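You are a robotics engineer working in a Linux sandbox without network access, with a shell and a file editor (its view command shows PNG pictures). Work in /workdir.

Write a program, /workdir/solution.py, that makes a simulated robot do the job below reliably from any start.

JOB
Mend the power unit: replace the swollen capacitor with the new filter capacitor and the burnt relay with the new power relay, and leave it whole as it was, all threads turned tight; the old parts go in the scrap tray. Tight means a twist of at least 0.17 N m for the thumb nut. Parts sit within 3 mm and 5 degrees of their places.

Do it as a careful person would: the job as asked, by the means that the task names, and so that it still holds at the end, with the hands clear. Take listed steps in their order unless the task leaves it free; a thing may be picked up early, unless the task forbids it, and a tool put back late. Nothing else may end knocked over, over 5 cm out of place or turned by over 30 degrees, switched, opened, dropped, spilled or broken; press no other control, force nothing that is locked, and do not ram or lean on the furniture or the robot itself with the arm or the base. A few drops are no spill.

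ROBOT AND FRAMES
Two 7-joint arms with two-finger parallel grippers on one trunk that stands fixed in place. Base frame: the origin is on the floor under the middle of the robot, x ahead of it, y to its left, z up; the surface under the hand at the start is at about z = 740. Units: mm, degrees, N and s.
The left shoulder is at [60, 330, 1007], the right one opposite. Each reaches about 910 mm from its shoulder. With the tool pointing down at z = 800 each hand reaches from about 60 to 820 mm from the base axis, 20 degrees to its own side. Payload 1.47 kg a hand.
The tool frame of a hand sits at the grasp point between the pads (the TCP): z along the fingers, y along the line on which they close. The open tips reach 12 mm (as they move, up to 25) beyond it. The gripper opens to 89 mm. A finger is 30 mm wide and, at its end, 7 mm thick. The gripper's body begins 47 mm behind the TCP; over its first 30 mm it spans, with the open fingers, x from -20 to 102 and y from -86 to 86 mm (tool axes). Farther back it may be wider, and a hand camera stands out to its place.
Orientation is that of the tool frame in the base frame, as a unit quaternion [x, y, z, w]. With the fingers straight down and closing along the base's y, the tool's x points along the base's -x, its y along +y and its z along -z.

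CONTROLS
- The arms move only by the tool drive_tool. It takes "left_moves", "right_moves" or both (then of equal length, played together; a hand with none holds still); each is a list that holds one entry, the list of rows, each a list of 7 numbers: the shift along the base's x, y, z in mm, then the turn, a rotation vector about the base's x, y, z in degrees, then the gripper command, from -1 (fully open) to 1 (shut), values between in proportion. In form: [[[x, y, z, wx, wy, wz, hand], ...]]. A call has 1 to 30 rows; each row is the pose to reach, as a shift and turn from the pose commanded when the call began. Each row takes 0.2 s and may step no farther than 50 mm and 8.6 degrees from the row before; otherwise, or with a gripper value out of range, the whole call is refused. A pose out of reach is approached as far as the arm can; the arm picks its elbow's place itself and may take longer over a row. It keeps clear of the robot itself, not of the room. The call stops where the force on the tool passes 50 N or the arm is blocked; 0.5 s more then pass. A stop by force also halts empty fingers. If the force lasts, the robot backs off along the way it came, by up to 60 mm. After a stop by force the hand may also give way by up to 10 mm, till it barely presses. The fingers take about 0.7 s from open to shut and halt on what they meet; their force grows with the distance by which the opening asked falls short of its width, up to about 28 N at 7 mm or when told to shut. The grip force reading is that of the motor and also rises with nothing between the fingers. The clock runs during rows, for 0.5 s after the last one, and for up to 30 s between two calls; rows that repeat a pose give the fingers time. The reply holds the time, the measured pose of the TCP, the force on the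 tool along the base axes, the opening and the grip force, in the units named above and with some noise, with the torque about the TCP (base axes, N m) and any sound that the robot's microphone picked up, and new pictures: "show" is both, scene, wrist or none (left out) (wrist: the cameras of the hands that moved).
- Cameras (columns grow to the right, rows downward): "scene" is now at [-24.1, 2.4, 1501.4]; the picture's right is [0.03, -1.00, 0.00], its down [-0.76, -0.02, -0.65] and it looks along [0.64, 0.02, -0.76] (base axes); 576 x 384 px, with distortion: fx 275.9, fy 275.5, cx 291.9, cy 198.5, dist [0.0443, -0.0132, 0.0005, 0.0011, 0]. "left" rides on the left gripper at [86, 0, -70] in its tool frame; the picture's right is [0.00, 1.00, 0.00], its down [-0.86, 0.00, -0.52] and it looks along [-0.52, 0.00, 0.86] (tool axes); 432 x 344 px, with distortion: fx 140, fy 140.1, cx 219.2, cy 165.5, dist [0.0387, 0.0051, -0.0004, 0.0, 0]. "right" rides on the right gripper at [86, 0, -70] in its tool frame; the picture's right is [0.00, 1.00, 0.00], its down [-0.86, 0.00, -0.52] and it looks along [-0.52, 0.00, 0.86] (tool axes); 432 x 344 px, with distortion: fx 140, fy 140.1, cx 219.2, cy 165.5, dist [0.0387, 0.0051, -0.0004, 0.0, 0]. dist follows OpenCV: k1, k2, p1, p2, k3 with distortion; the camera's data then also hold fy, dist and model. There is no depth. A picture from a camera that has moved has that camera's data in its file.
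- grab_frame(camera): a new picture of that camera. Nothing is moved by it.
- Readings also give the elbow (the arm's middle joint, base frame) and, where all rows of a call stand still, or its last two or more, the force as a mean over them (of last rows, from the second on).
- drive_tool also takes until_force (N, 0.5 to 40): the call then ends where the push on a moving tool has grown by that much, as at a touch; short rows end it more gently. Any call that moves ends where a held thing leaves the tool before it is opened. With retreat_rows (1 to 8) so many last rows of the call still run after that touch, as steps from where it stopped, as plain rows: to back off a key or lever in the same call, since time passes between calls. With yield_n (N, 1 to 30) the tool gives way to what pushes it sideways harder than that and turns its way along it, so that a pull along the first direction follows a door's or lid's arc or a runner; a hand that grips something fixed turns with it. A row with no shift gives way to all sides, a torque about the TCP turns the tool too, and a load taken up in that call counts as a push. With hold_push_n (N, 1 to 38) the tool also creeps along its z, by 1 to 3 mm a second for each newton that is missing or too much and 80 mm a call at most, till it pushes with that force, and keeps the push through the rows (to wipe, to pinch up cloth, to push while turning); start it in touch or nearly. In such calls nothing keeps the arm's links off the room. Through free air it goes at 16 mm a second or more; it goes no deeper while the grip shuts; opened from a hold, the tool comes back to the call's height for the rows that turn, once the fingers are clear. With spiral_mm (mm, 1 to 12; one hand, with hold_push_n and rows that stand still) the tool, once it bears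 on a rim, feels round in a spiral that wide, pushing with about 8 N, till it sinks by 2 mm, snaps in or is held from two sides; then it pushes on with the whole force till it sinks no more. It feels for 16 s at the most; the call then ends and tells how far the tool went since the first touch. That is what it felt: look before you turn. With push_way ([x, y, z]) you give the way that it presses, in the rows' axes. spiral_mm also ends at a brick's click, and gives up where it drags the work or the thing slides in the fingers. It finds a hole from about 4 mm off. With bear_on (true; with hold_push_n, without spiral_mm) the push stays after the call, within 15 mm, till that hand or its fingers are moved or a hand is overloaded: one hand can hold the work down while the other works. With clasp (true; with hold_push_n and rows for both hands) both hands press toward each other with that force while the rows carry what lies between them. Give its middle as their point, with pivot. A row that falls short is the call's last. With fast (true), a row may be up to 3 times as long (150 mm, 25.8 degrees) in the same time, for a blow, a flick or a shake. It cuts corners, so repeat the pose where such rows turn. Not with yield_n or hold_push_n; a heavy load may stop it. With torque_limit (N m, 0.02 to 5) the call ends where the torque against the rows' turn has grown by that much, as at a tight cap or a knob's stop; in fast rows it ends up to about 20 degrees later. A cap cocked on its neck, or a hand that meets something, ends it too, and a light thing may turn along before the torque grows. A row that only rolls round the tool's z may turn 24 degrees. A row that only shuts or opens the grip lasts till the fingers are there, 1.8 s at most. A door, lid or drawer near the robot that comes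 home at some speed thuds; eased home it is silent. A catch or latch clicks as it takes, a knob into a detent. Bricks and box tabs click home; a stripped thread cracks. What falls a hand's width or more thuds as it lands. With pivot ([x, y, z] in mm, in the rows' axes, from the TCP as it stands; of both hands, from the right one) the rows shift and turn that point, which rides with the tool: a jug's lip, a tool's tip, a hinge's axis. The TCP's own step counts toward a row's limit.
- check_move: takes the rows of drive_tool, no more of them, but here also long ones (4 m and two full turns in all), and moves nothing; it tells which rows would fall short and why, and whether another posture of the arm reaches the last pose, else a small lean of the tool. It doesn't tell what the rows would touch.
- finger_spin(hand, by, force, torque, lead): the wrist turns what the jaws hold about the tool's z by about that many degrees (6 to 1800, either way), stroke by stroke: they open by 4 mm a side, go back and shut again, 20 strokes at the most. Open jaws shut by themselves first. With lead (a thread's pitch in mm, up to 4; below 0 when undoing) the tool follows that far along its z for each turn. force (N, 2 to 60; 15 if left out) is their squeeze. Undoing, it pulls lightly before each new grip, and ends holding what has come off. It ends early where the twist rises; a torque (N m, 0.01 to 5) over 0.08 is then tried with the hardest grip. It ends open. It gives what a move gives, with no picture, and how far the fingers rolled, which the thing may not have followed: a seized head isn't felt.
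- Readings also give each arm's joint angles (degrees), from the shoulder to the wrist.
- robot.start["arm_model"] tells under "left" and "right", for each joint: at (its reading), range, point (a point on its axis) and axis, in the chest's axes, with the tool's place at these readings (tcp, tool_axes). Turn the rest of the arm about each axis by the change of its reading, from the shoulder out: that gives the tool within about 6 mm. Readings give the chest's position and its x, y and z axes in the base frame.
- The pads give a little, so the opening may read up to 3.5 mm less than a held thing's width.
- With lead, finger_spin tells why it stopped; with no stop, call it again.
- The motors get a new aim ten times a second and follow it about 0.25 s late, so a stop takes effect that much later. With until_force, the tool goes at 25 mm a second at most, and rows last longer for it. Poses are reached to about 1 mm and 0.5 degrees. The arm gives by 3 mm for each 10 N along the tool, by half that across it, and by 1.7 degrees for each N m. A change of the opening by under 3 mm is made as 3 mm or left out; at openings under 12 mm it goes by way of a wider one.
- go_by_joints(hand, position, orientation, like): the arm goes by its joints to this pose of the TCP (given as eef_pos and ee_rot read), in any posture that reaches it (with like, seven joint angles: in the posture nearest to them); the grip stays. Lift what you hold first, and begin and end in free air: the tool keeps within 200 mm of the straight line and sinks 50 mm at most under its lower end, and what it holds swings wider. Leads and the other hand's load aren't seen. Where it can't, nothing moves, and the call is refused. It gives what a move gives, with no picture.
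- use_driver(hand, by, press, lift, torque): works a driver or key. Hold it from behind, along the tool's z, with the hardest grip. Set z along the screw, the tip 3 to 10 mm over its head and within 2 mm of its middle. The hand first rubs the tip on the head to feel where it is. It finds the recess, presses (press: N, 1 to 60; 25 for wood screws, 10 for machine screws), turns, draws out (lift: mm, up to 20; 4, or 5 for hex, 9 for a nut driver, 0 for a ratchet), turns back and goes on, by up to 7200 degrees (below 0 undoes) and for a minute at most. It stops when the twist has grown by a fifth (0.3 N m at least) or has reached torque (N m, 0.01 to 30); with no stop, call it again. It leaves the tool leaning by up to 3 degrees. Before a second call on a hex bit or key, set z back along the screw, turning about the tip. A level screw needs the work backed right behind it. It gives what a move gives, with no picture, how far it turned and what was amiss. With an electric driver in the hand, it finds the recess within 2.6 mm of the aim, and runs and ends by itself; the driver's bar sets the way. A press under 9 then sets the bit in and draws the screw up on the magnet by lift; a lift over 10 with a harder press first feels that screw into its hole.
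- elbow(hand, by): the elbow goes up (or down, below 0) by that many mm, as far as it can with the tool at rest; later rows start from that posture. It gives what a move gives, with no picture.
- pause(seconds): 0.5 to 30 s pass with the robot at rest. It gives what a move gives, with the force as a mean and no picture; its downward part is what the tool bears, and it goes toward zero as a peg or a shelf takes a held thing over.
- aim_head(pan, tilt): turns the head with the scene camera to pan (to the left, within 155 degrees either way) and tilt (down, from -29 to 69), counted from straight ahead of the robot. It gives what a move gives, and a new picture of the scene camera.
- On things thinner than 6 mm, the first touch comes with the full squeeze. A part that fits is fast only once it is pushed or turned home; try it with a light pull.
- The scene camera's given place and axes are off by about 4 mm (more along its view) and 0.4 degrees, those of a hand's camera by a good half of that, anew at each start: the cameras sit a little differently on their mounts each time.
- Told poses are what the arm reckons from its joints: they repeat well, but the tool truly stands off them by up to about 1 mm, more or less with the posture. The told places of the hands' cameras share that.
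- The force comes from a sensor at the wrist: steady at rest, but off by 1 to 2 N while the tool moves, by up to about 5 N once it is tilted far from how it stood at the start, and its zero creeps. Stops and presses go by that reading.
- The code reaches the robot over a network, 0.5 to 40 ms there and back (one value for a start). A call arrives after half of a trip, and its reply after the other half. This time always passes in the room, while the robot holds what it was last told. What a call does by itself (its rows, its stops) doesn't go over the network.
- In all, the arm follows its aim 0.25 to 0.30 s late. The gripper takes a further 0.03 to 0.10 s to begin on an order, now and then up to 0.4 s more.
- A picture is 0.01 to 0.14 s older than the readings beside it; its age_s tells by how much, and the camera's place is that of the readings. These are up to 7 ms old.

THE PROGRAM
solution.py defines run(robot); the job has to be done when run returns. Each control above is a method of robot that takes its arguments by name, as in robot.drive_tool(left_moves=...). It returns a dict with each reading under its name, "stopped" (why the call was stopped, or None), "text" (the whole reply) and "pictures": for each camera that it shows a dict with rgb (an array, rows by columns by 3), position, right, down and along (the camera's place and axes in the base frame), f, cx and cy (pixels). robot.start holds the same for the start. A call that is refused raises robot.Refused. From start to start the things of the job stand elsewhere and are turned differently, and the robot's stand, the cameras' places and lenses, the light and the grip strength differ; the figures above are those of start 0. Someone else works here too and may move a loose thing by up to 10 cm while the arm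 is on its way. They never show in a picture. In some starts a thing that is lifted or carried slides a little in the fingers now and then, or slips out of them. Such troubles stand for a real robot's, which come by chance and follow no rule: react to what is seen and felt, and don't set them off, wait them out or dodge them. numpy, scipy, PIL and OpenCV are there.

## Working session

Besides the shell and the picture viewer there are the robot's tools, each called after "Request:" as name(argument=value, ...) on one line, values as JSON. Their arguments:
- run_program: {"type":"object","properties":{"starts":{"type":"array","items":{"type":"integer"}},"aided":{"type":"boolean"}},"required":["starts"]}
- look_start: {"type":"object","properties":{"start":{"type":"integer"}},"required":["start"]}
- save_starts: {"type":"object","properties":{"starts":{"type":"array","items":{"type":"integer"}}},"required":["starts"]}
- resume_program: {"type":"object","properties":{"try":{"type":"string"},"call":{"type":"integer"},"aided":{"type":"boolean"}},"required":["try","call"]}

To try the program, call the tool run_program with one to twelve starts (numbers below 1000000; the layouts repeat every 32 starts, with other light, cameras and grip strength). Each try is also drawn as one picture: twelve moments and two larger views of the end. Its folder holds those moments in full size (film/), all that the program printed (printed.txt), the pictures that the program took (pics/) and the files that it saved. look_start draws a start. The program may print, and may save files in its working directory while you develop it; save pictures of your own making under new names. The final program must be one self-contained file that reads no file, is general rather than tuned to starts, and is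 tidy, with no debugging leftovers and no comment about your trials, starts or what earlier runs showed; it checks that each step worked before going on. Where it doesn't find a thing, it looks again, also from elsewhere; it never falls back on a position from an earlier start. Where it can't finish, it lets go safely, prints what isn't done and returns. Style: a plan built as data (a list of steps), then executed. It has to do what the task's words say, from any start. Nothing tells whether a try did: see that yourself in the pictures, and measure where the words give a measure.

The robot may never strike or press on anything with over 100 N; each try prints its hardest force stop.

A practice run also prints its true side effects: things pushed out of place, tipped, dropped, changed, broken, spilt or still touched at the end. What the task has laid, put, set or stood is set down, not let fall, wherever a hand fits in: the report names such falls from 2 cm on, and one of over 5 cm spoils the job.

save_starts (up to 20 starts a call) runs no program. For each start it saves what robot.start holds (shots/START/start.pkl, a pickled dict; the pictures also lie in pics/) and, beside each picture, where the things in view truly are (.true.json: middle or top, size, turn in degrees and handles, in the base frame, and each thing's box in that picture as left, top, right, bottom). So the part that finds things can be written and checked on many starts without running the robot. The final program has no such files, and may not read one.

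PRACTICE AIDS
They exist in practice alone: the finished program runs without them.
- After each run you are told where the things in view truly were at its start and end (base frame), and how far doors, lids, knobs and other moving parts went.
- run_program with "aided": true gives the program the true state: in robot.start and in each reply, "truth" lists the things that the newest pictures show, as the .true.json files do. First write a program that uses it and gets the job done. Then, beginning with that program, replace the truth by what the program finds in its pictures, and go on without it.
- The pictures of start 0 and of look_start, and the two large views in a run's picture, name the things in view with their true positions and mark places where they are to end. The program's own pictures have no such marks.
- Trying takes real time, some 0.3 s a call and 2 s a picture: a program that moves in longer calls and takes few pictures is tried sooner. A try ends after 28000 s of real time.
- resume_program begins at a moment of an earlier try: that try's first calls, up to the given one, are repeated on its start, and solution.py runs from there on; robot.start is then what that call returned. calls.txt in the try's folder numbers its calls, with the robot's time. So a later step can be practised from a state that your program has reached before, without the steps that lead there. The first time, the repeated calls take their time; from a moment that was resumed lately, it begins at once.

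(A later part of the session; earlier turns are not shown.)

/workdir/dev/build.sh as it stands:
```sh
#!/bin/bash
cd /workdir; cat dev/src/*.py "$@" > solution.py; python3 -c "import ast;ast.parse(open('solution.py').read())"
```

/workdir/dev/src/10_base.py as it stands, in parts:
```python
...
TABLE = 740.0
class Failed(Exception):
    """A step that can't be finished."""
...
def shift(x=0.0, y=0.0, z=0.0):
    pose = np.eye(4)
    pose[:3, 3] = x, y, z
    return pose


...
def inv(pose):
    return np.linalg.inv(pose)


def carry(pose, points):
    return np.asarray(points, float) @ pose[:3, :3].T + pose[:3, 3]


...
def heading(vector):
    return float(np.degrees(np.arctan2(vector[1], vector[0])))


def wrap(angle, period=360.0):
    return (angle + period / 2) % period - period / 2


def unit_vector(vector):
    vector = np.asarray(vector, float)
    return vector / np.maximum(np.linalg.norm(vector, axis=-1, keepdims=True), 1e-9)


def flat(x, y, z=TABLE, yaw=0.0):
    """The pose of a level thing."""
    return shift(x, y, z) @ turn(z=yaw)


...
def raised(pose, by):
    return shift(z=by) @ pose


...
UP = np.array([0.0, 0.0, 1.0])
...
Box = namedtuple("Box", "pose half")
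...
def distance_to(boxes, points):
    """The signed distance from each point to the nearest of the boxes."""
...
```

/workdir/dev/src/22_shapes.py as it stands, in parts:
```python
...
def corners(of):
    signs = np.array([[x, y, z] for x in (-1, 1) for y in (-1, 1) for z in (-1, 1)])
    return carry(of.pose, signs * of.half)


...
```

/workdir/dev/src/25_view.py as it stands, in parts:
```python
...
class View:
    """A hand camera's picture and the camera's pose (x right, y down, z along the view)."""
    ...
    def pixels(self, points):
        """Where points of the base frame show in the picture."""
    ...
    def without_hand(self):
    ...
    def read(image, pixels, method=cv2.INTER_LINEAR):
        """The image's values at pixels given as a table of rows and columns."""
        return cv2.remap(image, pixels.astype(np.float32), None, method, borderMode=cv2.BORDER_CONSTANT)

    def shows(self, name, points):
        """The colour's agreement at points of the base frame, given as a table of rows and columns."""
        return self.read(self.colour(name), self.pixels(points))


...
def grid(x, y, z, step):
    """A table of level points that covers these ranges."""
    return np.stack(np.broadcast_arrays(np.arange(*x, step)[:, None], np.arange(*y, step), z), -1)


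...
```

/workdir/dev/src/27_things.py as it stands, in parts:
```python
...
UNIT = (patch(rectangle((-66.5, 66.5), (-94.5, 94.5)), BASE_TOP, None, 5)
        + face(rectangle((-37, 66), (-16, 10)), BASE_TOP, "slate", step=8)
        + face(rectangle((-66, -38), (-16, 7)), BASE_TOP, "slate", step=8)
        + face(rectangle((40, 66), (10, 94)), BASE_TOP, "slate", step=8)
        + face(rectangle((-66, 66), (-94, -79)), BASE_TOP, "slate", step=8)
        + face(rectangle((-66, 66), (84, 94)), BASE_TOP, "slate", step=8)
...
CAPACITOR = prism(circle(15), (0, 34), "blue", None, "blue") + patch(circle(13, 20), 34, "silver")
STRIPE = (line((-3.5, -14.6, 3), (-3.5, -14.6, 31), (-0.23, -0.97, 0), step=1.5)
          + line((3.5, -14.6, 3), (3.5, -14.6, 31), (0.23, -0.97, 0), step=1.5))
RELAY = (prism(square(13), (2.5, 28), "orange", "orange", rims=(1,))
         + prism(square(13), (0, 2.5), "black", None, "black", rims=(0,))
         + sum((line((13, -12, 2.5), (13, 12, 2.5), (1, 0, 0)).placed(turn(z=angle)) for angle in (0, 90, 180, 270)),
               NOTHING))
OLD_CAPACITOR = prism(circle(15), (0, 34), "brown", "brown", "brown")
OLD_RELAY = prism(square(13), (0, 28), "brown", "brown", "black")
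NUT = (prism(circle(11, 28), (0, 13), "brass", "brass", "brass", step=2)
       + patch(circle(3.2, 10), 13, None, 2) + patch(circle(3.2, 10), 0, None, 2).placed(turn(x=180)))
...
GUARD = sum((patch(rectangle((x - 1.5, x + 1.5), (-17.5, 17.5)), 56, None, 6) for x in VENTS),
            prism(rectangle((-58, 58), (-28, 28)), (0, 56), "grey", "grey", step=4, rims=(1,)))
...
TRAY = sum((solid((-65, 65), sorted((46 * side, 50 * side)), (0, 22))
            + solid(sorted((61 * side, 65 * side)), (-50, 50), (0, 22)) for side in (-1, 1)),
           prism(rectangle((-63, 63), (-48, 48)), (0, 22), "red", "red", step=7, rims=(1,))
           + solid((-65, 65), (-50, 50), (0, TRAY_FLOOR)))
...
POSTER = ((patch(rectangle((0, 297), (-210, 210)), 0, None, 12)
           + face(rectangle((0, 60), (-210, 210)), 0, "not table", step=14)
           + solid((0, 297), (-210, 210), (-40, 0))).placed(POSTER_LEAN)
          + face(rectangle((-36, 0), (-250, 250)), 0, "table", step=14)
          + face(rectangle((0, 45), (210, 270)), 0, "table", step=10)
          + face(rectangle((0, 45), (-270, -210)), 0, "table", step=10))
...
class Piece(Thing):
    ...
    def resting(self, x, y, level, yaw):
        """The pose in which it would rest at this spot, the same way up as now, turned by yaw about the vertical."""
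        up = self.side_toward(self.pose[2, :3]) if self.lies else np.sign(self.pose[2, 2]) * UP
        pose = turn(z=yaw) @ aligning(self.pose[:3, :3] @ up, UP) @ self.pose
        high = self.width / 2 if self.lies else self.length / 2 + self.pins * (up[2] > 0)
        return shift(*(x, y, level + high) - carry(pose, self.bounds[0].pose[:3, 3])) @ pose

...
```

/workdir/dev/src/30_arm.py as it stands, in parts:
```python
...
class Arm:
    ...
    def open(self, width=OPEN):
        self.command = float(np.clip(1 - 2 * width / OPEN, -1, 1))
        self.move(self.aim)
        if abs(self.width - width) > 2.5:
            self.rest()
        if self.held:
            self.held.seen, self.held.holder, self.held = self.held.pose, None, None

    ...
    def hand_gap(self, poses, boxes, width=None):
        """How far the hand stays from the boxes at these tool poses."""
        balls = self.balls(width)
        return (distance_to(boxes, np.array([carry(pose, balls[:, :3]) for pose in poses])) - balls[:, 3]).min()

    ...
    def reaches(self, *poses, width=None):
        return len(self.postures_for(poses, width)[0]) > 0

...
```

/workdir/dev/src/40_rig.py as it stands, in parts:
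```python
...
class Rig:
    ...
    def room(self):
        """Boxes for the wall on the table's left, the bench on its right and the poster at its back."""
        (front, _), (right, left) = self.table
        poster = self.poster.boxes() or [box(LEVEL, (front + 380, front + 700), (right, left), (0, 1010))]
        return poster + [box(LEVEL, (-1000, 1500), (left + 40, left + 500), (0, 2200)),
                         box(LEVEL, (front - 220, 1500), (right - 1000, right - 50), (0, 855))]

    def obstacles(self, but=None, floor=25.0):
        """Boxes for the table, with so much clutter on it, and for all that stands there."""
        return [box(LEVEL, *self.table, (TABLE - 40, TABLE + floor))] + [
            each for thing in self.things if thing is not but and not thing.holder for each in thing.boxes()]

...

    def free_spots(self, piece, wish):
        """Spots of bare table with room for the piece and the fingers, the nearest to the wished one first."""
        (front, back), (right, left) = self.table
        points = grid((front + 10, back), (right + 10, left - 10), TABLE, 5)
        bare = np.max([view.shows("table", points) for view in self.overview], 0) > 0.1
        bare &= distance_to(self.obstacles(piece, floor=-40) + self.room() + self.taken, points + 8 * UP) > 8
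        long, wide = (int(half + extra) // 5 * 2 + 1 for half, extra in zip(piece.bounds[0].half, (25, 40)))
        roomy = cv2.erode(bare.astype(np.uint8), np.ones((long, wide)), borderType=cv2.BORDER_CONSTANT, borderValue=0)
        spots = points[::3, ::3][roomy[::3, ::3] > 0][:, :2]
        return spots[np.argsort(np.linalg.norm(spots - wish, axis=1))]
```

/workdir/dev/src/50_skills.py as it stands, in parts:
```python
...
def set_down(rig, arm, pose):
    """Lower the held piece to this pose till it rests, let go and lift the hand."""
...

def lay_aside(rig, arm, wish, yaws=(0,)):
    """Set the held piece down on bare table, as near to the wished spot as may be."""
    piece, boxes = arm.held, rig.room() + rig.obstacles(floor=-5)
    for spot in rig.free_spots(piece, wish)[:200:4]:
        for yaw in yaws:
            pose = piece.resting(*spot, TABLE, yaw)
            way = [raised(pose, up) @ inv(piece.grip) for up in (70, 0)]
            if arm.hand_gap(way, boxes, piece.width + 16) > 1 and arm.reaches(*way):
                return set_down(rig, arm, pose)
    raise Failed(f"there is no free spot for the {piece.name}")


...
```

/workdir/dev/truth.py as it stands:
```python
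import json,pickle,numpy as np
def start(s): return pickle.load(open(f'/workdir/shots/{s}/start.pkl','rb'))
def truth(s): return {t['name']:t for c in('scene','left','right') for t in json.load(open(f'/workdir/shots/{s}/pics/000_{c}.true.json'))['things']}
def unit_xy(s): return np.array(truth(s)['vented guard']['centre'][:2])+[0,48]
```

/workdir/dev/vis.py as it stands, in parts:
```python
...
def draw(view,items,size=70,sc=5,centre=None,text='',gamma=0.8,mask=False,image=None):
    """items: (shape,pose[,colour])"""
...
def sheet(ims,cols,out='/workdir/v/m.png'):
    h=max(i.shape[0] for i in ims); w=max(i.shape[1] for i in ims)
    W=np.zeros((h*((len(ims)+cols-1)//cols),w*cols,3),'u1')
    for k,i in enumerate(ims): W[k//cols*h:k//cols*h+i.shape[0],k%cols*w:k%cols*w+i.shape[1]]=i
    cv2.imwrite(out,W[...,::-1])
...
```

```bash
    pose = rig.held_pose(part, view, (1.5, 1.5, 1.5, 1, 1.2, 1)) if apart(view.tool, holder.pose) > 1 else part.pose
    angle = (read_stripe if part.is_round else read_label)(view, pose)
    if angle is not None and part.is_round:
        fine, _ = snap(part.shape + STRIPE, pose @ turn(z=angle), [view], (0.3, 0.3, 0.1, 0.1, 0.1, 5), pose)
        angle = rotvec(inv(pose) @ fine)[2]
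    if angle is not None:
        part.grip = part.grip @ turn(z=angle)
    return angle is not None


def hand_over(rig, part):
    """The right hand takes the part from the left one by its head, with the key mark under its -y finger."""
    left, right = rig.left, rig.right
    tool = offering_pose(rig, part)
    left.travel(tool, [tool @ shift(z=-50)])
    right.open(part.width + 22)
    view = left.look()
    rig.regrip(left, view)
    rolls = iter((-90, 0, 180, 90, -45, 135) if part.is_round else (0, 90, -90, 180))
    while not read_key(rig, part, view):
        roll = next(rolls, None)
        if roll is None:
            raise Slipped(f"the {part.name}'s key mark can't be made out")
        right.travel(part.pose @ part.head_grasp(-10) @ turn(z=roll))
        view = right.look()
    right.travel(part.pose @ part.head_grasp(-10), [part.pose @ part.head_grasp(21)])
    pose = rig.held_pose(part, right.look(), (1, 1, 1, 0.3, 0.5, 0.3))
    pose = shift(*(carry(pose, part.shape.middle) - part.middle)) @ part.pose if False else pose
    tool = taking_pose(part, pose)
    if tool is None:
        withdraw(right)
        rig.park(right)
        lay_aside(rig, left, rig.unit.middle[:2] + (-140, 60), range(0, 360, 30))
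        raise Slipped(f"too little of the {part.name} stands out of the left hand")
    right.go(tool @ shift(z=-28))
    if right.feel(tool) > 3:
        raise Slipped(f"the right hand met something on its way to the {part.name}")
    right.shut()
    if not right.grips(part):
        raise Slipped(f"the right hand missed the {part.name}")
    left.open(part.width + 22)
    right.hold(part, pose)
    left.go(left.aim @ shift(z=-50))
    rig.park(left)


# ---------------------------------------------------------------- work on the unit

def hover(rig, tool_for, height):
    """Bring the right hand over a place on the unit and measure the unit from there. Gives the last view."""
    arm = rig.right
    rig.park(rig.left)
    for _ in range(4):
        rig.find(rig.unit)
        arm.travel(raised(tool_for(), height), [tool_for()])
        view, off = rig.watch(arm, rig.unit)
        if off < 12:
            return view
    raise Slipped("the power unit can't be made out well enough")


def grip_fitted(rig, piece, depth):
    """Shut the right hand on a piece that sits on the unit."""
    arm = rig.right

    def tool():
        return piece.place @ piece.head_grasp(depth)

    rig.find(rig.unit)
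    arm.open()
    hover(rig, tool, CARRY + 10 - tool()[2, 3])
    arm.open(piece.width + 20)
    arm.go(raised(tool(), depth + 8))
    if arm.feel(tool()) > 3:
        raise Slipped(f"the right hand met something on its way to the {piece.name}")
    arm.shut()
    if not arm.grips(piece):
        raise Slipped(f"the right hand missed the {piece.name}")


def lift_off(rig, piece):
    """Draw the gripped piece straight up from the unit."""
    arm = rig.right
    arm.hold(piece)
    arm.go(raised(arm.aim, 24), step=3)
    arm.go(at_height(arm.aim, CARRY), step=15)


class Seating:
    """Feeling a held piece into its place. Offsets are (x, y, yaw) from that place; heights are over the seat."""

    def __init__(self, rig, piece, heights):
        self.rig, self.arm, self.piece, self.offset = rig, rig.right, piece, (0, 0, 0)
        rig.regrip(self.arm, hover(rig, lambda: self.tool(0), heights[0]))
        for height in heights[1:]:
            self.arm.go(self.tool(height), step=12)
            view, off = rig.watch(self.arm, rig.unit)
            rig.regrip(self.arm, view)
            if off > 8:
                raise Slipped("the power unit has moved")
        self.arm.rest()
        self.zero, self.rim = self.arm.force, None

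    def tool(self, height, offset=None):
        x, y, yaw = self.offset if offset is None else offset
        return self.piece.place @ flat(x, y, height, yaw) @ inv(self.piece.grip)

    @property
    def height(self):
        return (self.arm.pose - self.tool(0))[2, 3]

    def _peck(self, offset):
        self.arm.move(self.tool(self.rim + 3), self.tool(self.rim + 3, offset), self.tool(self.rim + 3, offset),
                      self.tool(self.rim - 3.5, offset), step=2.5, hold=3)
        self.offset = offset
        self.rig.check_holds()
        return self.height

    def enter(self, aside, offsets):
        """Touch the rim beside the opening, then tap at these offsets till the piece sinks lower than that."""
        self.offset = (0, aside, 0)
        self.arm.go(self.tool(17), step=8)
        if not self.arm.feel(self.tool(-2), force=3, step=2) or self.height > 15:
            raise Slipped(f"the {self.piece.name} didn't meet the unit where it should")
        self.rim = self.height
        self.rim = max(self._peck(self.offset), self._peck((0, -aside, 0)))
        if not any(self._peck(offset) < self.rim - 0.9 for offset in offsets):
            raise Slipped(f"the {self.piece.name} found no way in")

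    def let_go(self):
        self.arm.move(self.arm.pose)
        self.arm.open(self.piece.width + 16)
        self.piece.fitted = True
        self.arm.go(at_height(self.arm.aim, CARRY), step=15)


def tapping_pattern(x, y, yaw, rings):
    """Offsets in steps of these sizes, the likeliest first."""
    steps = np.array(np.meshgrid(*[np.arange(-count, count + 1) for count in rings])).reshape(3, -1).T
    unlikely = np.sum((steps / (np.array(rings) + 0.01)) ** 2, 1)
    return [tuple(step * (x, y, yaw)) for step in steps[np.argsort(unlikely, kind="stable")][:30]]


def plug(rig, part):
    """Feel the part's pins into the socket, push it home and try it with a light pull."""
    seating, arm = Seating(rig, part, (CARRY + 10 - TABLE - 80, 40)), rig.right
    seating.enter(3.5, tapping_pattern(1.8, 1.3, 3.5, (3, 1, 2 if part.is_round else 1)))
    for _ in range(24):
        force = arm.force - seating.zero
        if "snap" in str(arm.rig.reply.get("heard")) or abs(force[2]) > 32:
            break
        arm.move(shift(*0.3 * force[:2], -1.5) @ arm.aim, hold=2)
    seated = seating.height
    arm.move(raised(arm.pose, 2.5), step=3, hold=3)
    if seated > seating.rim - 6.5 or seating.height > seated + 2:
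        raise Slipped(f"the {part.name} didn't snap home")
    seating.let_go()


def cover(rig, guard):
    """Feel the guard over the stud, then turn it a little till it drops over its pegs."""
    seating, arm = Seating(rig, guard, (CARRY + 5 - TABLE - 81, 30)), rig.right
    seating.enter(5, tapping_pattern(1.6, 1.6, 0, (3, 2, 0)))
    x, y, _ = seating.offset
    for yaw in (0, 1.5, -1.5, 3, -3, 4.5, -4.5):
        arm.move(seating.tool(seating.rim - 2), seating.tool(seating.rim - 2, (x, y, yaw)), step=3)
        seating.offset = x, y, yaw
        arm.feel(seating.tool(seating.rim - 14), force=5, step=2)
        if seating.height < seating.rim - 7:
            return seating.let_go()
    raise Slipped("the guard won't go down over its pegs")


TIGHT = 0.17


def tighten(rig, nut):
    """Run the nut down its thread, and try with a slow turn that it bears more than the twist that is asked for."""
    arm = rig.right
    for _ in range(8):
        if "twist" not in arm.spin(by=1800, lead=1, torque=1.5 * TIGHT):
            continue
        arm.shut()
        if not arm.grips(nut):
            break
        start, slack = arm.aim, arm.twist
        stopped = arm.move(*[start @ turn(z=angle) for angle in np.arange(1.0, 16.0)], torque_limit=1.25 * TIGHT)
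        twist = abs(arm.twist - slack)
        arm.open(nut.width + 16)
        if stopped or twist > 1.15 * TIGHT:
            return
    raise Slipped("the thumb nut doesn't come tight")


E
cat > src/90_plan.py <<'E'
# ---------------------------------------------------------------- the steps of the job

def survey(rig):
    """Find the table, then the unit and all that stands round it."""
    arms = (rig.left, rig.right)
    if not rig.table:
        rig.table = find_table([arm.view_of(rig.robot.start["pictures"][arm.side]) for arm in arms])
    for nudge in (shift(z=-40), shift(x=60), shift(x=-120)):
        if not rig.table:
            rig.right.go(nudge @ rig.right.aim)
            rig.table = find_table([arm.look() for arm in arms])
    if not rig.table:
        raise Failed("the table is nowhere to be seen")
    needed = [thing for thing in rig.things if not thing.fitted]
    for views in rig.overviews():
        for thing in needed:
            if thing.pose is None and (thing is rig.unit or rig.unit.pose is not None):
                rig.spot(thing, views)
        if all(thing.pose is not None for thing in needed if thing is not rig.poster):
            return
    raise Failed("not to be seen: " + ", ".join(thing.name for thing in needed if thing.pose is None))


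def unscrew(rig, nut):
    """Spin the nut off its stud and lay it aside."""
    arm = rig.right
    if nut.fitted:
        grip_fitted(rig, nut, 11)
        before = arm.pose
        if not any("come off" in arm.spin(by=-1800, lead=-1) for _ in range(8)):
            raise Slipped("the thumb nut doesn't come off")
        arm.hold(nut, shift(*(arm.pose - before)[:3, 3]) @ nut.pose)
        nut.grip = inv(nut.head_grasp(11))
        arm.go(at_height(arm.aim, CARRY), step=10)
    if nut.holder:
        lay_aside(rig, arm, rig.unit.middle[:2] + (-140, -110), [-heading(nut.pose[:3, 0])])
    rig.find(nut)


def uncover(rig, guard):
    """Lift the guard off and stand it aside."""
    if guard.fitted:
        grip_fitted(rig, guard, 24)
        lift_off(rig, guard)
    if guard.holder:
        lay_aside(rig, rig.right, rig.unit.middle[:2] + (-130, -220), [-heading(guard.pose[:3, 0])])
    rig.find(guard)


def in_tray(rig, part):
    x, y, _ = carry(inv(rig.tray.pose), part.middle)
    return abs(x) < 60 and abs(y) < 45


def scrap(rig, part):
    """Pull an old part from its socket and set it down in the tray."""
    arm, floor = rig.right, TABLE + TRAY_FLOOR
    if part.fitted:
        grip_fitted(rig, part, 21)
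        lift_off(rig, part)
    fetch(rig, arm, part)
    rig.inspect(arm, rig.tray, 150)
    boxes, level = rig.room() + rig.obstacles(floor=-5), wrap(heading(rig.tray.pose[:3, 0]), 90)
    poses = [part.resting(*carry(rig.tray.pose, (x, y, 0))[:2], floor, level + yaw - heading(-arm.pose[:3, 0]))
             for x in (-28, 28, -38, 38, 0) for y in (0, -15, 15) for yaw in (0, 90, -90)]

    def room_at(pose):
        return min(arm.hand_gap([raised(pose, 12) @ inv(part.grip)], boxes, part.width + 16), 10)

    for pose in sorted(poses, key=room_at, reverse=True):
        if room_at(pose) > 1 and arm.reaches(*[raised(pose, up) @ inv(part.grip) for up in (70, 0)]):
            set_down(rig, arm, pose)
            break
    else:
        raise Slipped("there is no free spot in the scrap tray")
    arm.open()
    view = rig.inspect(arm, rig.tray, 150)
    if not (rig.spot(part, [view], rig.tray.middle, floor) and in_tray(rig, part)):
        raise Slipped(f"the {part.name} isn't in the scrap tray")


def renew(rig, part):
    """Plug a new part into its socket."""
    if part.holder is not rig.right:
        fetch(rig, rig.left, part, offering=True)
        hand_over(rig, part)
    plug(rig, part)


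def put_back(rig, guard):
    """Put the guard back over the parts."""
    fetch(rig, rig.right, guard)
    if guard.grip[1, 1] < 0:
        guard.grip = guard.grip @ turn(z=180)
    cover(rig, guard)


def screw_on(rig, nut):
    """Start the nut on its stud and turn it tight."""
    arm = rig.right
    if not nut.fitted:
        fetch(rig, arm, nut)
        nut.grip = nut.grip @ turn(z=heading(nut.grip[1, :3]) - 90)
        Seating(rig, nut, (45,)).enter(5, tapping_pattern(2.2, 2.2, 0, (2, 1, 0)))
        nut.holder, nut.fitted, arm.held = None, True, None
    else:
        grip_fitted(rig, nut, 11)
    tighten(rig, nut)
    arm.go(at_height(arm.aim, CARRY), step=15)


def stand_clear(rig):
    for arm in (rig.right, rig.left):
        rig.park(arm)


Step = namedtuple("Step", "what action pieces")
PLAN = [
    Step("find the unit, the tray and the new parts", survey, []),
    Step("take the thumb nut off", unscrew, ["thumb nut"]),
    Step("take the guard off", uncover, ["guard"]),
    Step("put the swollen capacitor in the scrap tray", scrap, ["swollen capacitor"]),
    Step("plug in the filter capacitor", renew, ["filter capacitor"]),
    Step("put the burnt relay in the scrap tray", scrap, ["burnt relay"]),
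    Step("plug in the power relay", renew, ["power relay"]),
    Step("put the guard back", put_back, ["guard"]),
    Step("screw the thumb nut tight", screw_on, ["thumb nut"]),
    Step("take the hands clear", stand_clear, []),
]
ATTEMPTS = 6


def carry_out(rig, step):
    """Do a step. Each attempt goes on from what the one before has left."""
    for _ in range(ATTEMPTS):
        try:
            return step.action(rig, *[rig.pieces[name] for name in step.pieces])
        except Slipped as trouble:
            print(f"{step.what}: {trouble}")
            for arm in (rig.right, rig.left):
                withdraw(arm)
    raise Failed(f"{ATTEMPTS} attempts went wrong")


def let_go_safely(rig):
    """Set down whatever the hands hold, and take them away."""
    for arm in (rig.right, rig.left):
        try:
            withdraw(arm)
            if arm.held:
                lay_aside(rig, arm, arm.pose[:2, 3], range(0, 360, 45))
            rig.park(arm)
        except (Slipped, Failed) as trouble:
            print(f"clearing the {arm.side} hand: {trouble}")


def run(robot):
    rig = Rig(robot)
    for number, step in enumerate(PLAN):
        try:
            carry_out(rig, step)
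        except Failed as trouble:
            print(f"Can't {step.what}: {trouble}.")
            print("Not done:", "; ".join(later.what for later in PLAN[number:]))
            if rig.table:
                let_go_safely(rig)
            return
        print("Done:", step.what)
E
sed -i '/if False else pose/d' src/50_skills.py
cat > dbg.py <<'E'


# ================= DEV LOGGING =================
import pickle, time, traceback, sys
np.set_printoptions(precision=1, suppress=True, linewidth=200)
_D = dict(n=0, calls=0, truth={}, fits=[])
_NAMES = {"guard": "vented guard"}
def _t(rig): return "[%d %.0fs]" % (_D["calls"], rig.reply["time_s"])
_call = Rig.call
def _call2(s, name, **kw):
    r = _call(s, name, **kw); _D["calls"] += 1
    ex = {k: v for k, v in s.reply.items() if 'joints allow' not in k and not k.startswith(('left_', 'right_', 'chest', 'head', 'time', 'text', 'pictures', 'truth', 'stopped', 'arm_model'))}
    if ex or (r and 'force on the tool changed' not in r): print(_t(s), name, str(ex)[:150], str(r)[:110], 'z %.1f w %.1f' % (s.right.pose[2, 3], s.right.width))
    return r
Rig.call = _call2
def _look(s):
    s.rest(1)
    rep = s.rig.robot.grab_frame(camera=s.side); _D["calls"] += 1
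    _D["truth"] = {t['name']: t for t in rep.get('truth', [])}; _D["n"] += 1
    n = len(s.mounts); v = s.view_of(rep["pictures"][s.side]); v.n = _D["n"]
    if len(s.mounts) > n: print("   mount", s.side, (inv(NOMINAL_MOUNT) @ s.mounts[-1][0])[:3, 3], "%.2f" % s.mounts[-1][1])
    pickle.dump(dict(pic=rep["pictures"][s.side], truth=_D["truth"], tool=s.pose, w=s.width, side=s.side, mount=inv(v.tool) @ v.pose, table=s.rig.table, call=_D["calls"],
                     state={t.name: (t.pose, t.fitted, t.holder and t.holder.side) for t in s.rig.things}, other=s.other.pose), open("v%03d.pkl" % v.n, "wb"))
    return v
Arm.look = _look
def _err(thing, pose, axes=LEVEL):
    t = _D["truth"].get(_NAMES.get(thing.name, thing.name))
    if pose is None: return "none"
    c = carry(pose, (0, 0, (thing.length - thing.pins) / 2) if isinstance(thing, Piece) else (0, 0, 45 if 'unit' in thing.name else 11))
    lies = abs(pose[2, 2]) < 0.7
    yaw = heading(-pose[:3, 2]) if lies else heading(pose[:3, 0]) - 90 * ('tray' not in thing.name)
    out = "at %s yaw %.1f tilt %.0f" % (c, yaw, np.degrees(np.arccos(np.clip(pose[2, 2], -1, 1))))
    if t: out += " ERR %s yaw %.1f (tilt %s)" % ((c - t['centre']) @ axes[:3, :3], wrap(yaw - t['yaw']), t['tilt'])
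    return out
_settle = Rig._settle
def _settle2(s, thing, pose, views, *a, **k):
    r = _settle(s, thing, pose, views, *a, **k); _D["fits"].append(round(float(r[1]), 2)); return r
Rig._settle = _settle2
_spot = Rig.spot
def _spot2(s, thing, views, *a, **k):
    _D["fits"] = []; t = time.process_time(); r = _spot(s, thing, views, *a, **k)
    print(_t(s), "v%d" % getattr(views[-1], 'n', 0), "spot", thing.name, _err(thing, thing.seen), sorted(_D["fits"])[::-1][:3], "%.1fs" % (time.process_time() - t))
    pickle.dump((thing.name, thing.seen), open("f%03d_%s.pkl" % (getattr(views[-1], 'n', 0), thing.name[:7].replace(' ', '_')), "wb")); return r
Rig.spot = _spot2
_held = Rig.held_pose
def _held2(s, piece, view, *a):
    _D["fits"] = []; r = _held(s, piece, view, *a); ax = piece.holder.pose
    print(_t(s), "v%d" % view.n, "held", piece.name, "moved", (carry(r, piece.shape.middle) - carry(piece.pose, piece.shape.middle)) @ ax[:3, :3], rotvec(r @ inv(piece.pose)) @ ax[:3, :3], _D["fits"], "ERR" + _err(piece, r, ax).partition("ERR")[2])
    pickle.dump((piece.name, r), open("f%03d_%s.pkl" % (view.n, piece.name[:7].replace(' ', '_')), "wb")); return r
Rig.held_pose = _held2
_rk = read_key
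def read_key(rig, part, view):
    g = part.grip; r = _rk(rig, part, view); print("   key", r, "%.1f" % rotvec(inv(g) @ part.grip)[2]); return r
_pk = Seating._peck
def _pk2(s, o):
    r = _pk(s, o); print("   peck", np.array(o, float), "h %.2f rim %.2f" % (r, s.rim), s.arm.force - s.zero, "at", (s.arm.pose - s.tool(0, (0, 0, 0)))[:2, 3]); return r
Seating._peck = _pk2
_lg = Seating.let_go
def _lg2(s):
    print("   let go h %.2f rim %.2f" % (s.height, s.rim), s.arm.force - s.zero); _lg(s)
Seating.let_go = _lg2
_shut = Arm.shut
def _shut2(s):
    r = _shut(s); print(_t(s.rig), "shut", s.side, r, "grip", s._reading("gripper_force"), s.force); return r
Arm.shut = _shut2
_run = run
def run(robot):
    try: _run(robot)
    except Exception: traceback.print_exc(file=sys.stdout)
E
./build.sh dev/dbg.py; cat > t10.py <<'E'
from vis import *
import time
class R: pass
for s in (0,10,15,25):
    r=R(); r.start=start(s); g=Rig(r); T=truth(s)
    vs=[a.view_of(r.start['pictures'][a.side]) for a in(g.left,g.right)]; g.table=find_table(vs); g.overview=vs; print(s,np.array(g.table).ravel())
    for th in g.things:
        if th.fitted: continue
        t=time.time(); ok=g.spot(th,vs); print('  ',th.name,ok,th.middle if ok else '',T.get(th.name,{}).get('centre'),'%.1f'%(time.time()-t))
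    print(g.free_spots(g.pieces['guard'],g.unit.middle[:2]+(-130,-220))[:1],g.free_spots(g.pieces['thumb nut'],g.unit.middle[:2]+(-140,-110))[:1])
E
python3 t10.py
```

```text
0 [ 390. 1095. -315.  440.]
   power unit True [611.23  79.58 754.17] [615.0, 80.0, 785.0] 0.4
   scrap tray True [ 555.88 -177.96  741.7 ] [558.0, -181.0, 751.0] 0.3
   poster True [897.6   -0.95 859.08] None 1.0
   filter capacitor True [684.58 352.22 754.81] [683.0, 349.0, 755.0] 1.5
   power relay True [523.89 247.35 752.75] [520.0, 245.0, 753.0] 1.0
[[490. 340.]] [[475. -35.]]
10 [ 440. 1095. -315.  440.]
   power unit True [666.07  81.66 753.49] [665.0, 80.0, 785.0] 0.2
   scrap tray True [ 747.61 -146.06  741.18] [743.0, -148.0, 751.0] 0.3
   poster True [912.17 177.53 858.99] None 1.0
   filter capacitor False  [655.0, 205.0, 755.0] 1.3
   power relay True [539.21 144.73 752.7 ] [535.0, 147.0, 753.0] 1.1
[[ 540. -140.]] [[525. -35.]]
15 [ 440. 1095. -315.  440.]
   power unit True [665.53  80.41 753.71] None 0.3
   scrap tray True [ 676.48 -131.63  741.78] [675.0, -131.0, 751.0] 0.3
   poster True [914.84 -63.69 859.04] None 1.0
   filter capacitor True [540.59 237.36 754.5 ] [537.0, 242.0, 755.0] 1.4
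   power relay True [747.   211.56 753.66] [746.0, 214.0, 755.0] 1.0
[[ 540. -230.]] [[525. -35.]]
25 [ 440. 1095. -315.  440.]
   power unit True [664.18  79.84 753.22] [665.0, 80.0, 785.0] 0.3
   scrap tray True [ 643.7  -133.23  741.93] [643.0, -137.0, 751.0] 0.3
   poster True [915.52 -24.88 859.03] None 1.0
   filter capacitor False  [546.0, 287.0, 755.0] 1.6
   power relay True [818.21 234.31 752.06] [818.0, 235.0, 753.0] 1.2
[[810. 340.]] [[525. -35.]]
```

```bash
cd /workdir/dev; python3 - <<'E'
p='src/40_rig.py'; s=open(p).read()
a=s.index("    def free_spots(")
s=s[:a]+'''    def free_poses(self, piece, wish, yaws):
        """Poses in which the piece would rest on bare table with room round it, the most wished for first."""
        (front, back), (right, left) = self.table
        points, found = grid((front + 10, back), (right + 10, left - 10), TABLE, 5), []
        bare = np.max([view.shows("table", points) for view in self.overview], 0) > 0.1
        bare &= distance_to(self.obstacles(piece, floor=-30) + self.room() + self.taken, points + 8 * UP) > 8
        middle, half = piece.bounds[0]
        for rank, yaw in enumerate(yaws):
            pose, footprint = piece.resting(0, 0, TABLE, yaw), np.zeros((45, 45), np.uint8)
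            outline = corners(Box(pose @ middle, np.maximum(half + 14, 40)))[:, 1::-1] / 5 + 22
            cv2.fillConvexPoly(footprint, cv2.convexHull(outline.round().astype(np.int32)), 1)
            roomy = cv2.erode(bare.astype(np.uint8), footprint, borderType=cv2.BORDER_CONSTANT, borderValue=0)
            found += [(np.linalg.norm(spot - wish) + 15 * rank, shift(*spot) @ pose)
                      for spot in points[::3, ::3][roomy[::3, ::3] > 0][:, :2]]
        return [pose for _, pose in sorted(found, key=lambda each: each[0])]


'''
open(p,'w').write(s)
p='src/50_skills.py'; s=open(p).read()
a=s.index("    for spot in rig.free_spots("); b=s.index('    raise Failed(f"there is no free spot for')
s=s[:a]+'''    for pose in rig.free_poses(piece, wish, yaws)[:400:3]:
        way = [raised(pose, up) @ inv(piece.grip) for up in (70, 0)]
        if arm.hand_gap(way, boxes, piece.width + 16) > 1 and arm.reaches(*way):
            return set_down(rig, arm, pose)
'''+s[b:]
s=s.replace("def lay_aside(rig, arm, wish, yaws=(0,)):","def lay_aside(rig, arm, wish, yaws):")
open(p,'w').write(s)
p='src/90_plan.py'; s=open(p).read()
s=s.replace('''        lay_aside(rig, rig.right, rig.unit.middle[:2] + (-130, -220), [-heading(guard.pose[:3, 0])])''','''        square_on = -heading(guard.pose[:3, 0])
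        lay_aside(rig, rig.right, rig.unit.middle[:2] + (-60, -220), [square_on + yaw for yaw in (0, 90, -45, 45)])''')
open(p,'w').write(s)
E
./build.sh dev/dbg.py
```

```text
(no output)
```

Request:
run_program(starts=[0], aided=true)

```text
start 0: the program ran to its end; ended at 357 s after 138 calls; force stops 0; side effects: none; picture: runs/012_start0/film.png
truly, at the start (base frame, mm): vented guard middle [615.0, 32.0, 795.0], turned -90.0 degrees; filter capacitor middle [683.0, 349.0, 755.0], turned -145.0 degrees; power relay middle [520.0, 245.0, 753.0], turned -159.0 degrees; thumb nut middle [615.0, 32.0, 829.0], turned -90.0 degrees; burnt relay middle [584.0, 32.0, 788.0], turned -90.0 degrees; psu scrap top [558.0, -181.0, 744.0], turned -19.0 degrees; scrap tray middle [558.0, -181.0, 751.0], turned -19.0 degrees; power unit middle [615.0, 80.0, 785.0], turned -90.0 degrees
truly, at the end (base frame, mm): vented guard middle [595.0, -65.0, 768.0], turned -90.0 degrees; filter capacitor middle [683.0, 349.0, 755.0], turned -145.0 degrees; power relay middle [520.0, 245.0, 753.0], turned -159.0 degrees; thumb nut middle [474.0, -35.0, 746.0], turned -92.0 degrees; swollen capacitor middle [517.0, -166.0, 764.0], turned -109.0 degrees; burnt relay middle [582.0, 31.0, 788.0], turned -91.0 degrees; psu scrap top [557.0, -180.0, 744.0], turned -19.0 degrees; scrap tray middle [557.0, -180.0, 751.0], turned -19.0 degrees; power unit middle [614.0, 79.0, 785.0], turned -91.0 degrees; spares holder middle [702.0, 265.0, 747.0], turned -92.0 degrees
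trokes': 6} None z 852.4 w 34.0
[20 169s] finger_spin {'fingers rolled': -910.0, 'strokes': 6} None z 854.2 w 34.0
[21 199s] finger_spin {'fingers rolled': -370.0, 'strokes': 3} it has come off its thread and is still held z 859.7 w 22.4
[25 203s] v4 held thumb nut moved [-0.5 -0.1 -0.5] [ 0.1  1.3 -0.2] [1.3, 1.35] ERR [-1.2  0.1  1.4] yaw 2.5 (tilt 1)
Done: take the thumb nut off
   mount right [-0.7 -2.1  0.2] 0.98
[34 214s] v5 spot power unit at [615.6  80.5 785. ] yaw -89.5 tilt 0 ERR [ 0.6  0.5 -0. ] yaw 0.5 (tilt 0) [1.48, 1.48, 0.57] 0.2s
[39 221s] shut right 56.0 grip 27.9 [-0.5 -0.2  0.6]
[45 228s] v6 held guard moved [ 0.7 -0.1  0.2] [0.  0.3 0.1] [1.67, 1.36] ERR [ 0.2 -0.1  0.3] yaw -0.0 (tilt 0)
Done: take the guard off
   mount right [-0.6 -2.   0.1] 0.93
[54 238s] v7 spot power unit at [614.8  79.7 785.3] yaw -90.2 tilt 0 ERR [-0.2 -0.3  0.3] yaw -0.2 (tilt 0) [1.71, 1.7, 1.7] 0.4s
[59 245s] shut right 30.0 grip 28.1 [-0.2  2.   0.6]
[60 247s] drive_tool {'heard': 'pop'} None z 841.0 w 30.0
[64 253s] v8 spot scrap tray at [ 558.7 -180.5  750.7] yaw -18.9 tilt 0 ERR [ 0.7  0.5 -0.3] yaw 0.1 (tilt 0) [1.71, 1.61, 1.61] 0.2s
[67 255s] v9 held swollen capacitor moved [-0.2  0.2  0.8] [0.3 1.6 0.1] [1.36, 1.42] ERR [ 0.1 -0.3  0.8] yaw -0.2 (tilt 0)
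   mount right [-0.6 -2.   0. ] 0.86
[76 265s] v10 spot scrap tray at [ 557.4 -179.8  751. ] yaw -19.0 tilt 0 ERR [0.4 0.2 0. ] yaw 0.0 (tilt 0) [1.48, 1.46, 1.46] 0.2s
[76 265s] v10 spot swollen capacitor none [0.74, 0.7, 0.69] 0.8s
put the swollen capacitor in the scrap tray: the swollen capacitor isn't in the scrap tray
   mount left [-1.7  0.3 -0.3] 0.95
[83 272s] v12 spot swollen capacitor none [] 1.0s
   mount left [-1.7  0.2 -0.3] 0.94
[89 283s] v13 spot swollen capacitor none [0.71, 0.71, 0.67] 0.9s
[95 295s] v14 spot swollen capacitor none [] 0.0s
   mount left [-1.7  0.2 -0.2] 0.92
[103 304s] v15 spot swollen capacitor none [] 0.1s
[113 321s] v16 spot swollen capacitor none [] 0.0s
   mount left [-1.7  0.3 -0.3] 0.96
[123 339s] v17 spot swollen capacitor none [] 0.0s
[131 351s] v18 spot swollen capacitor none [0.66, 0.66, 0.57] 1.1s
[135 354s] v19 spot swollen capacitor none [] 0.0s
Can't put the swollen capacitor in the scrap tray: the swollen capacitor is nowhere to be seen.
Not done: put the swollen capacitor in the scrap tray; plug in the filter capacitor; put the burnt relay in the scrap tray; plug in the power relay; put the guard back; screw the thumb nut tight; take the hands clear
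```

```bash
cd /workdir; cat > dev/show.py <<'E'
# usage: show.py run n[:size] ...   draws saved views with the fits made in them
from vis import *
SH={'power_u':UNIT,'scrap_t':TRAY,'poster':POSTER,'thumb_n':NUT,'guard':GUARD,'swollen':OLD_CAPACITOR,'burnt_r':OLD_RELAY,'filter_':CAPACITOR+STRIPE,'power_r':RELAY}
def rundir(r): return glob.glob(f'/workdir/runs/{r}*')[0]
def load(r,n):
    d=pickle.load(open(f'{rundir(r)}/v{n:03d}.pkl','rb')); return View(d['pic'],d['tool'],d['w'],d['mount']).without_hand(),d
if __name__=='__main__':
    ims=[]; r=None
    for a in sys.argv[1:]:
        if '_' in a: r=a; continue
        p=a.split(':'); n=int(p[0]); v,d=load(r,n)
        items=[(SH[f.split('/')[-1][5:-4]],pickle.load(open(f,'rb'))[1]) for f in sorted(glob.glob(f'{rundir(r)}/f{n:03d}_*'))]
        items=[i for i in items if i[1] is not None]; items.sort(key=lambda i:len(i[0].edges) if i[0] is not UNIT else 1e5)
        if len(p)>1:
            size=int(p[1]); c=(float(p[2]),float(p[3])) if len(p)>2 else None if items else (216,180)
            ims.append(draw(v,items,size,400/size,centre=c,text=f'{r} {n}'))
        else: ims.append(draw(v,items,(432,344),1.25,centre=(216,172),text=f'{r} {n}'))
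    sheet(ims,3 if any(':' not in a and '_' not in a for a in sys.argv[1:]) else 4)
E
head -20 runs/012_start0/printed.txt | cut -c1-170; cd dev; python3 show.py 012_start0 2 10 13 4:70 6:200 9:70
```

```text
   mount left [-1.7  0.2 -0.3] 0.93
   mount right [-0.7 -2.   0.1] 0.76
[9 12s] v2 spot power unit at [612.8  81.4 784.7] yaw -90.2 tilt 0 ERR [-2.2  1.4 -0.3] yaw -0.2 (tilt 0) [1.14, 1.01] 0.3s
[9 12s] v2 spot scrap tray at [ 556.1 -178.5  750.3] yaw -18.7 tilt 0 ERR [-1.9  2.5 -0.7] yaw 0.3 (tilt 0) [1.6, 1.59, 0.97] 0.3s
[9 12s] v2 spot poster at [804.   -6.5 751.3] yaw -86.6 tilt 0 [1.5, 1.49, 0.87] 1.1s
[9 12s] v2 spot filter capacitor at [680.5 349.  754.7] yaw -143.7 tilt 90 ERR [-2.5 -0.  -0.3] yaw 1.3 (tilt 90) [1.23, 0.7, 0.69] 1.8s
[9 12s] v2 spot power relay at [528.3 249.2 752.8] yaw 21.9 tilt 90 ERR [ 8.3  4.2 -0.2] yaw -179.1 (tilt 90) [1.33, 1.15, 0.84] 1.0s
Done: find the unit, the tray and the new parts
   mount right [-0.7 -2.1  0.2] 0.97
[13 21s] v3 spot power unit at [615.6  80.3 784.9] yaw -89.6 tilt 0 ERR [ 0.6  0.3 -0.1] yaw 0.4 (tilt 0) [1.47, 1.47, 0.81] 0.2s
[18 26s] shut right 22.4 grip 27.9 [-0.6 -1.7  0.4]
[19 97s] finger_spin {'fingers rolled': -910.0, 'strokes': 6} None z 852.4 w 34.0
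[20 169s] finger_spin {'fingers rolled': -910.0, 'strokes': 6} None z 854.2 w 34.0
[21 199s] finger_spin {'fingers rolled': -370.0, 'strokes': 3} it has come off its thread and is still held z 859.7 w 22.4
[25 203s] v4 held thumb nut moved [-0.5 -0.1 -0.5] [ 0.1  1.3 -0.2] [1.3, 1.35] ERR [-1.2  0.1  1.4] yaw 2.5 (tilt 1)
Done: take the thumb nut off
   mount right [-0.7 -2.1  0.2] 0.98
[34 214s] v5 spot power unit at [615.6  80.5 785. ] yaw -89.5 tilt 0 ERR [ 0.6  0.5 -0. ] yaw 0.5 (tilt 0) [1.48, 1.48, 0.57] 0.2s
[39 221s] shut right 56.0 grip 27.9 [-0.5 -0.2  0.6]
[45 228s] v6 held guard moved [ 0.7 -0.1  0.2] [0.  0.3 0.1] [1.67, 1.36] ERR [ 0.2 -0.1  0.3] yaw -0.0 (tilt 0)
```

View /workdir/v/m.png

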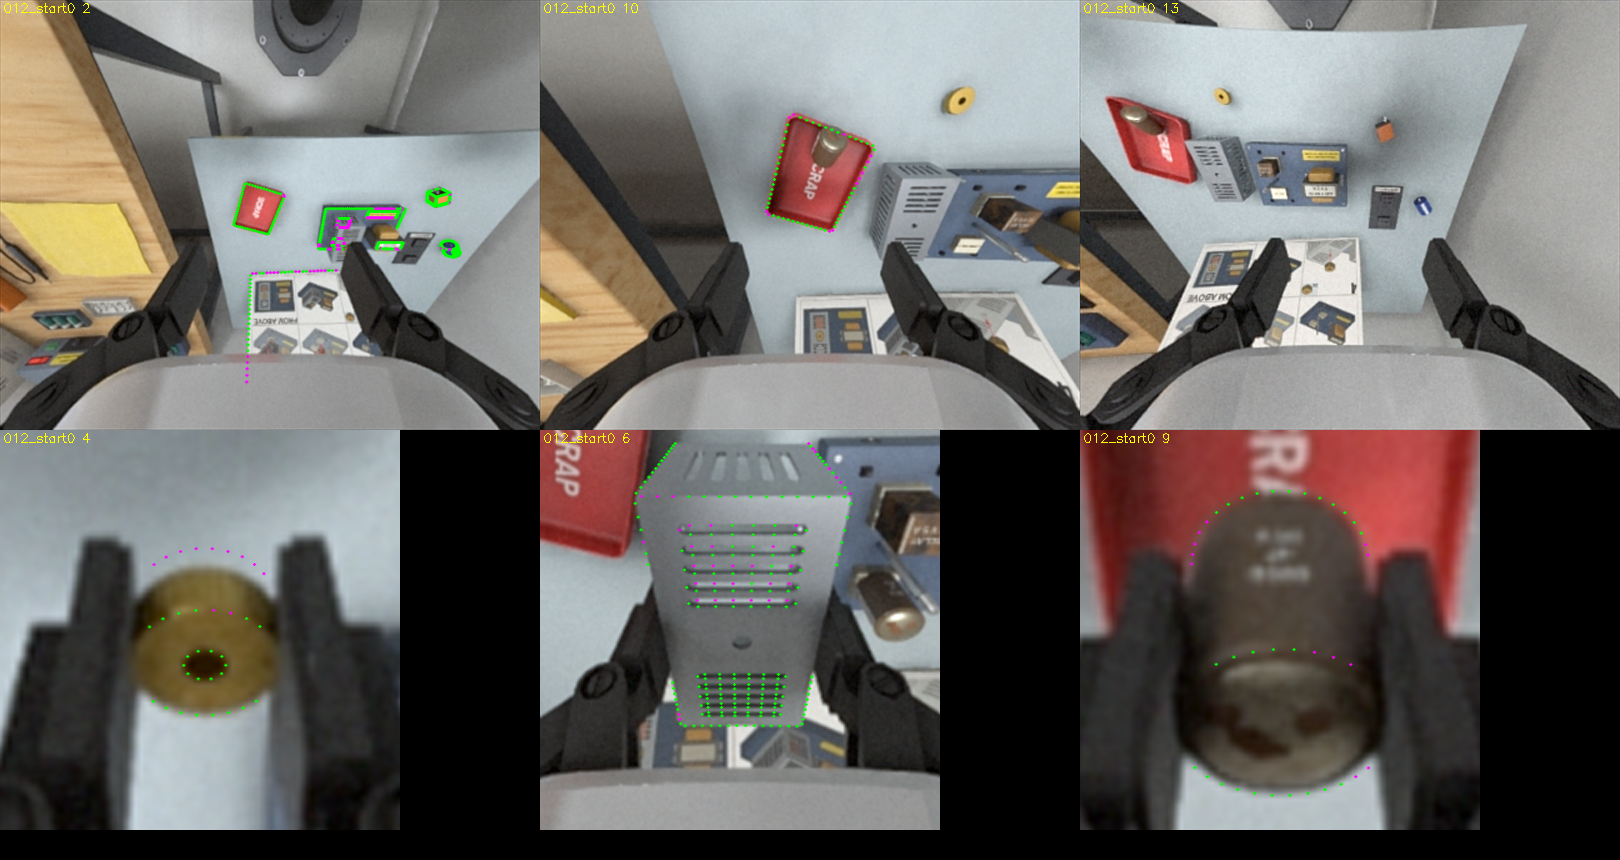

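```bash
cd /workdir/dev; cat > t11.py <<'E'
from show import *
def stats(v,shape,pose,col):
    p=carry(pose,shape.spots[:,0]); n=shape.spots[:,1]@pose[:3,:3].T; ok=(np.sum(unit_vector(n)*unit_vector(v.eye-p),1)>0.4)&(shape.colours==col)
    px=v.pixels(p[ok]); ok2=v.read(v.clear,px[None])[0]>.9; h=v.read(v.hsv,px[None],cv2.INTER_NEAREST)[0][ok2]
    h[:,0]=wrap(h[:,0]); return np.percentile(h,[10,50,90],axis=0).T.ravel()
if __name__=='__main__':
  for n in(7,9,10,13):
    v,d=load('012',n)
    for name,sh,h in(('swollen capacitor',OLD_CAPACITOR,12),('burnt relay',OLD_RELAY,9)):
        if name in d['truth']: t=d['truth'][name]; print(n,name,t['tilt'],stats(v,sh,flat(*t['centre'])@shift(z=-h),'brown'))
    if 'scrap tray' in d['truth']: t=d['truth']['scrap tray']; print('   tray',stats(v,TRAY,flat(*t['centre'][:2],740,t['yaw']),'red'))
E
python3 t11.py; python3 show.py 012_start0 10:60:232:118 7:110:216:160 3:70:216:168 13:60:50:95
```

```text
7 swollen capacitor 0 [29.65 37.8  46.59  0.14  0.24  0.33  0.34  0.43  0.74]
7 burnt relay 0 [20.36 25.21 28.23  0.14  0.27  0.35  0.34  0.46  0.59]
   tray [-0.47  0.77  1.85  0.51  0.65  0.84  0.53  0.82  1.02]
9 swollen capacitor 0 [17.55 29.26 39.6   0.18  0.29  0.43  0.14  0.29  0.4 ]
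9 burnt relay 0 [-91.48  23.54  28.39   0.15   0.32   0.51   0.11   0.19   0.25]
   tray [ 0.78  2.01 28.3   0.27  0.69  0.79  0.27  0.6   0.9 ]
10 swollen capacitor 47 [ 0.84 22.77 41.5   0.23  0.49  0.56  0.42  0.53  0.85]
10 burnt relay 0 [-117.67   26.44   28.92    0.16    0.31    0.47    0.13    0.44    0.61]
   tray [0.07 1.33 6.31 0.48 0.66 0.84 0.43 0.63 0.85]
13 swollen capacitor 47 [ 1.64 14.94 33.41  0.26  0.58  0.81  0.28  0.45  0.78]
13 burnt relay 0 [-108.32   25.54   28.66    0.06    0.27    0.44    0.24    0.51    0.65]
   tray [-0.04  1.15  9.14  0.41  0.66  0.79  0.43  0.78  1.08]
```

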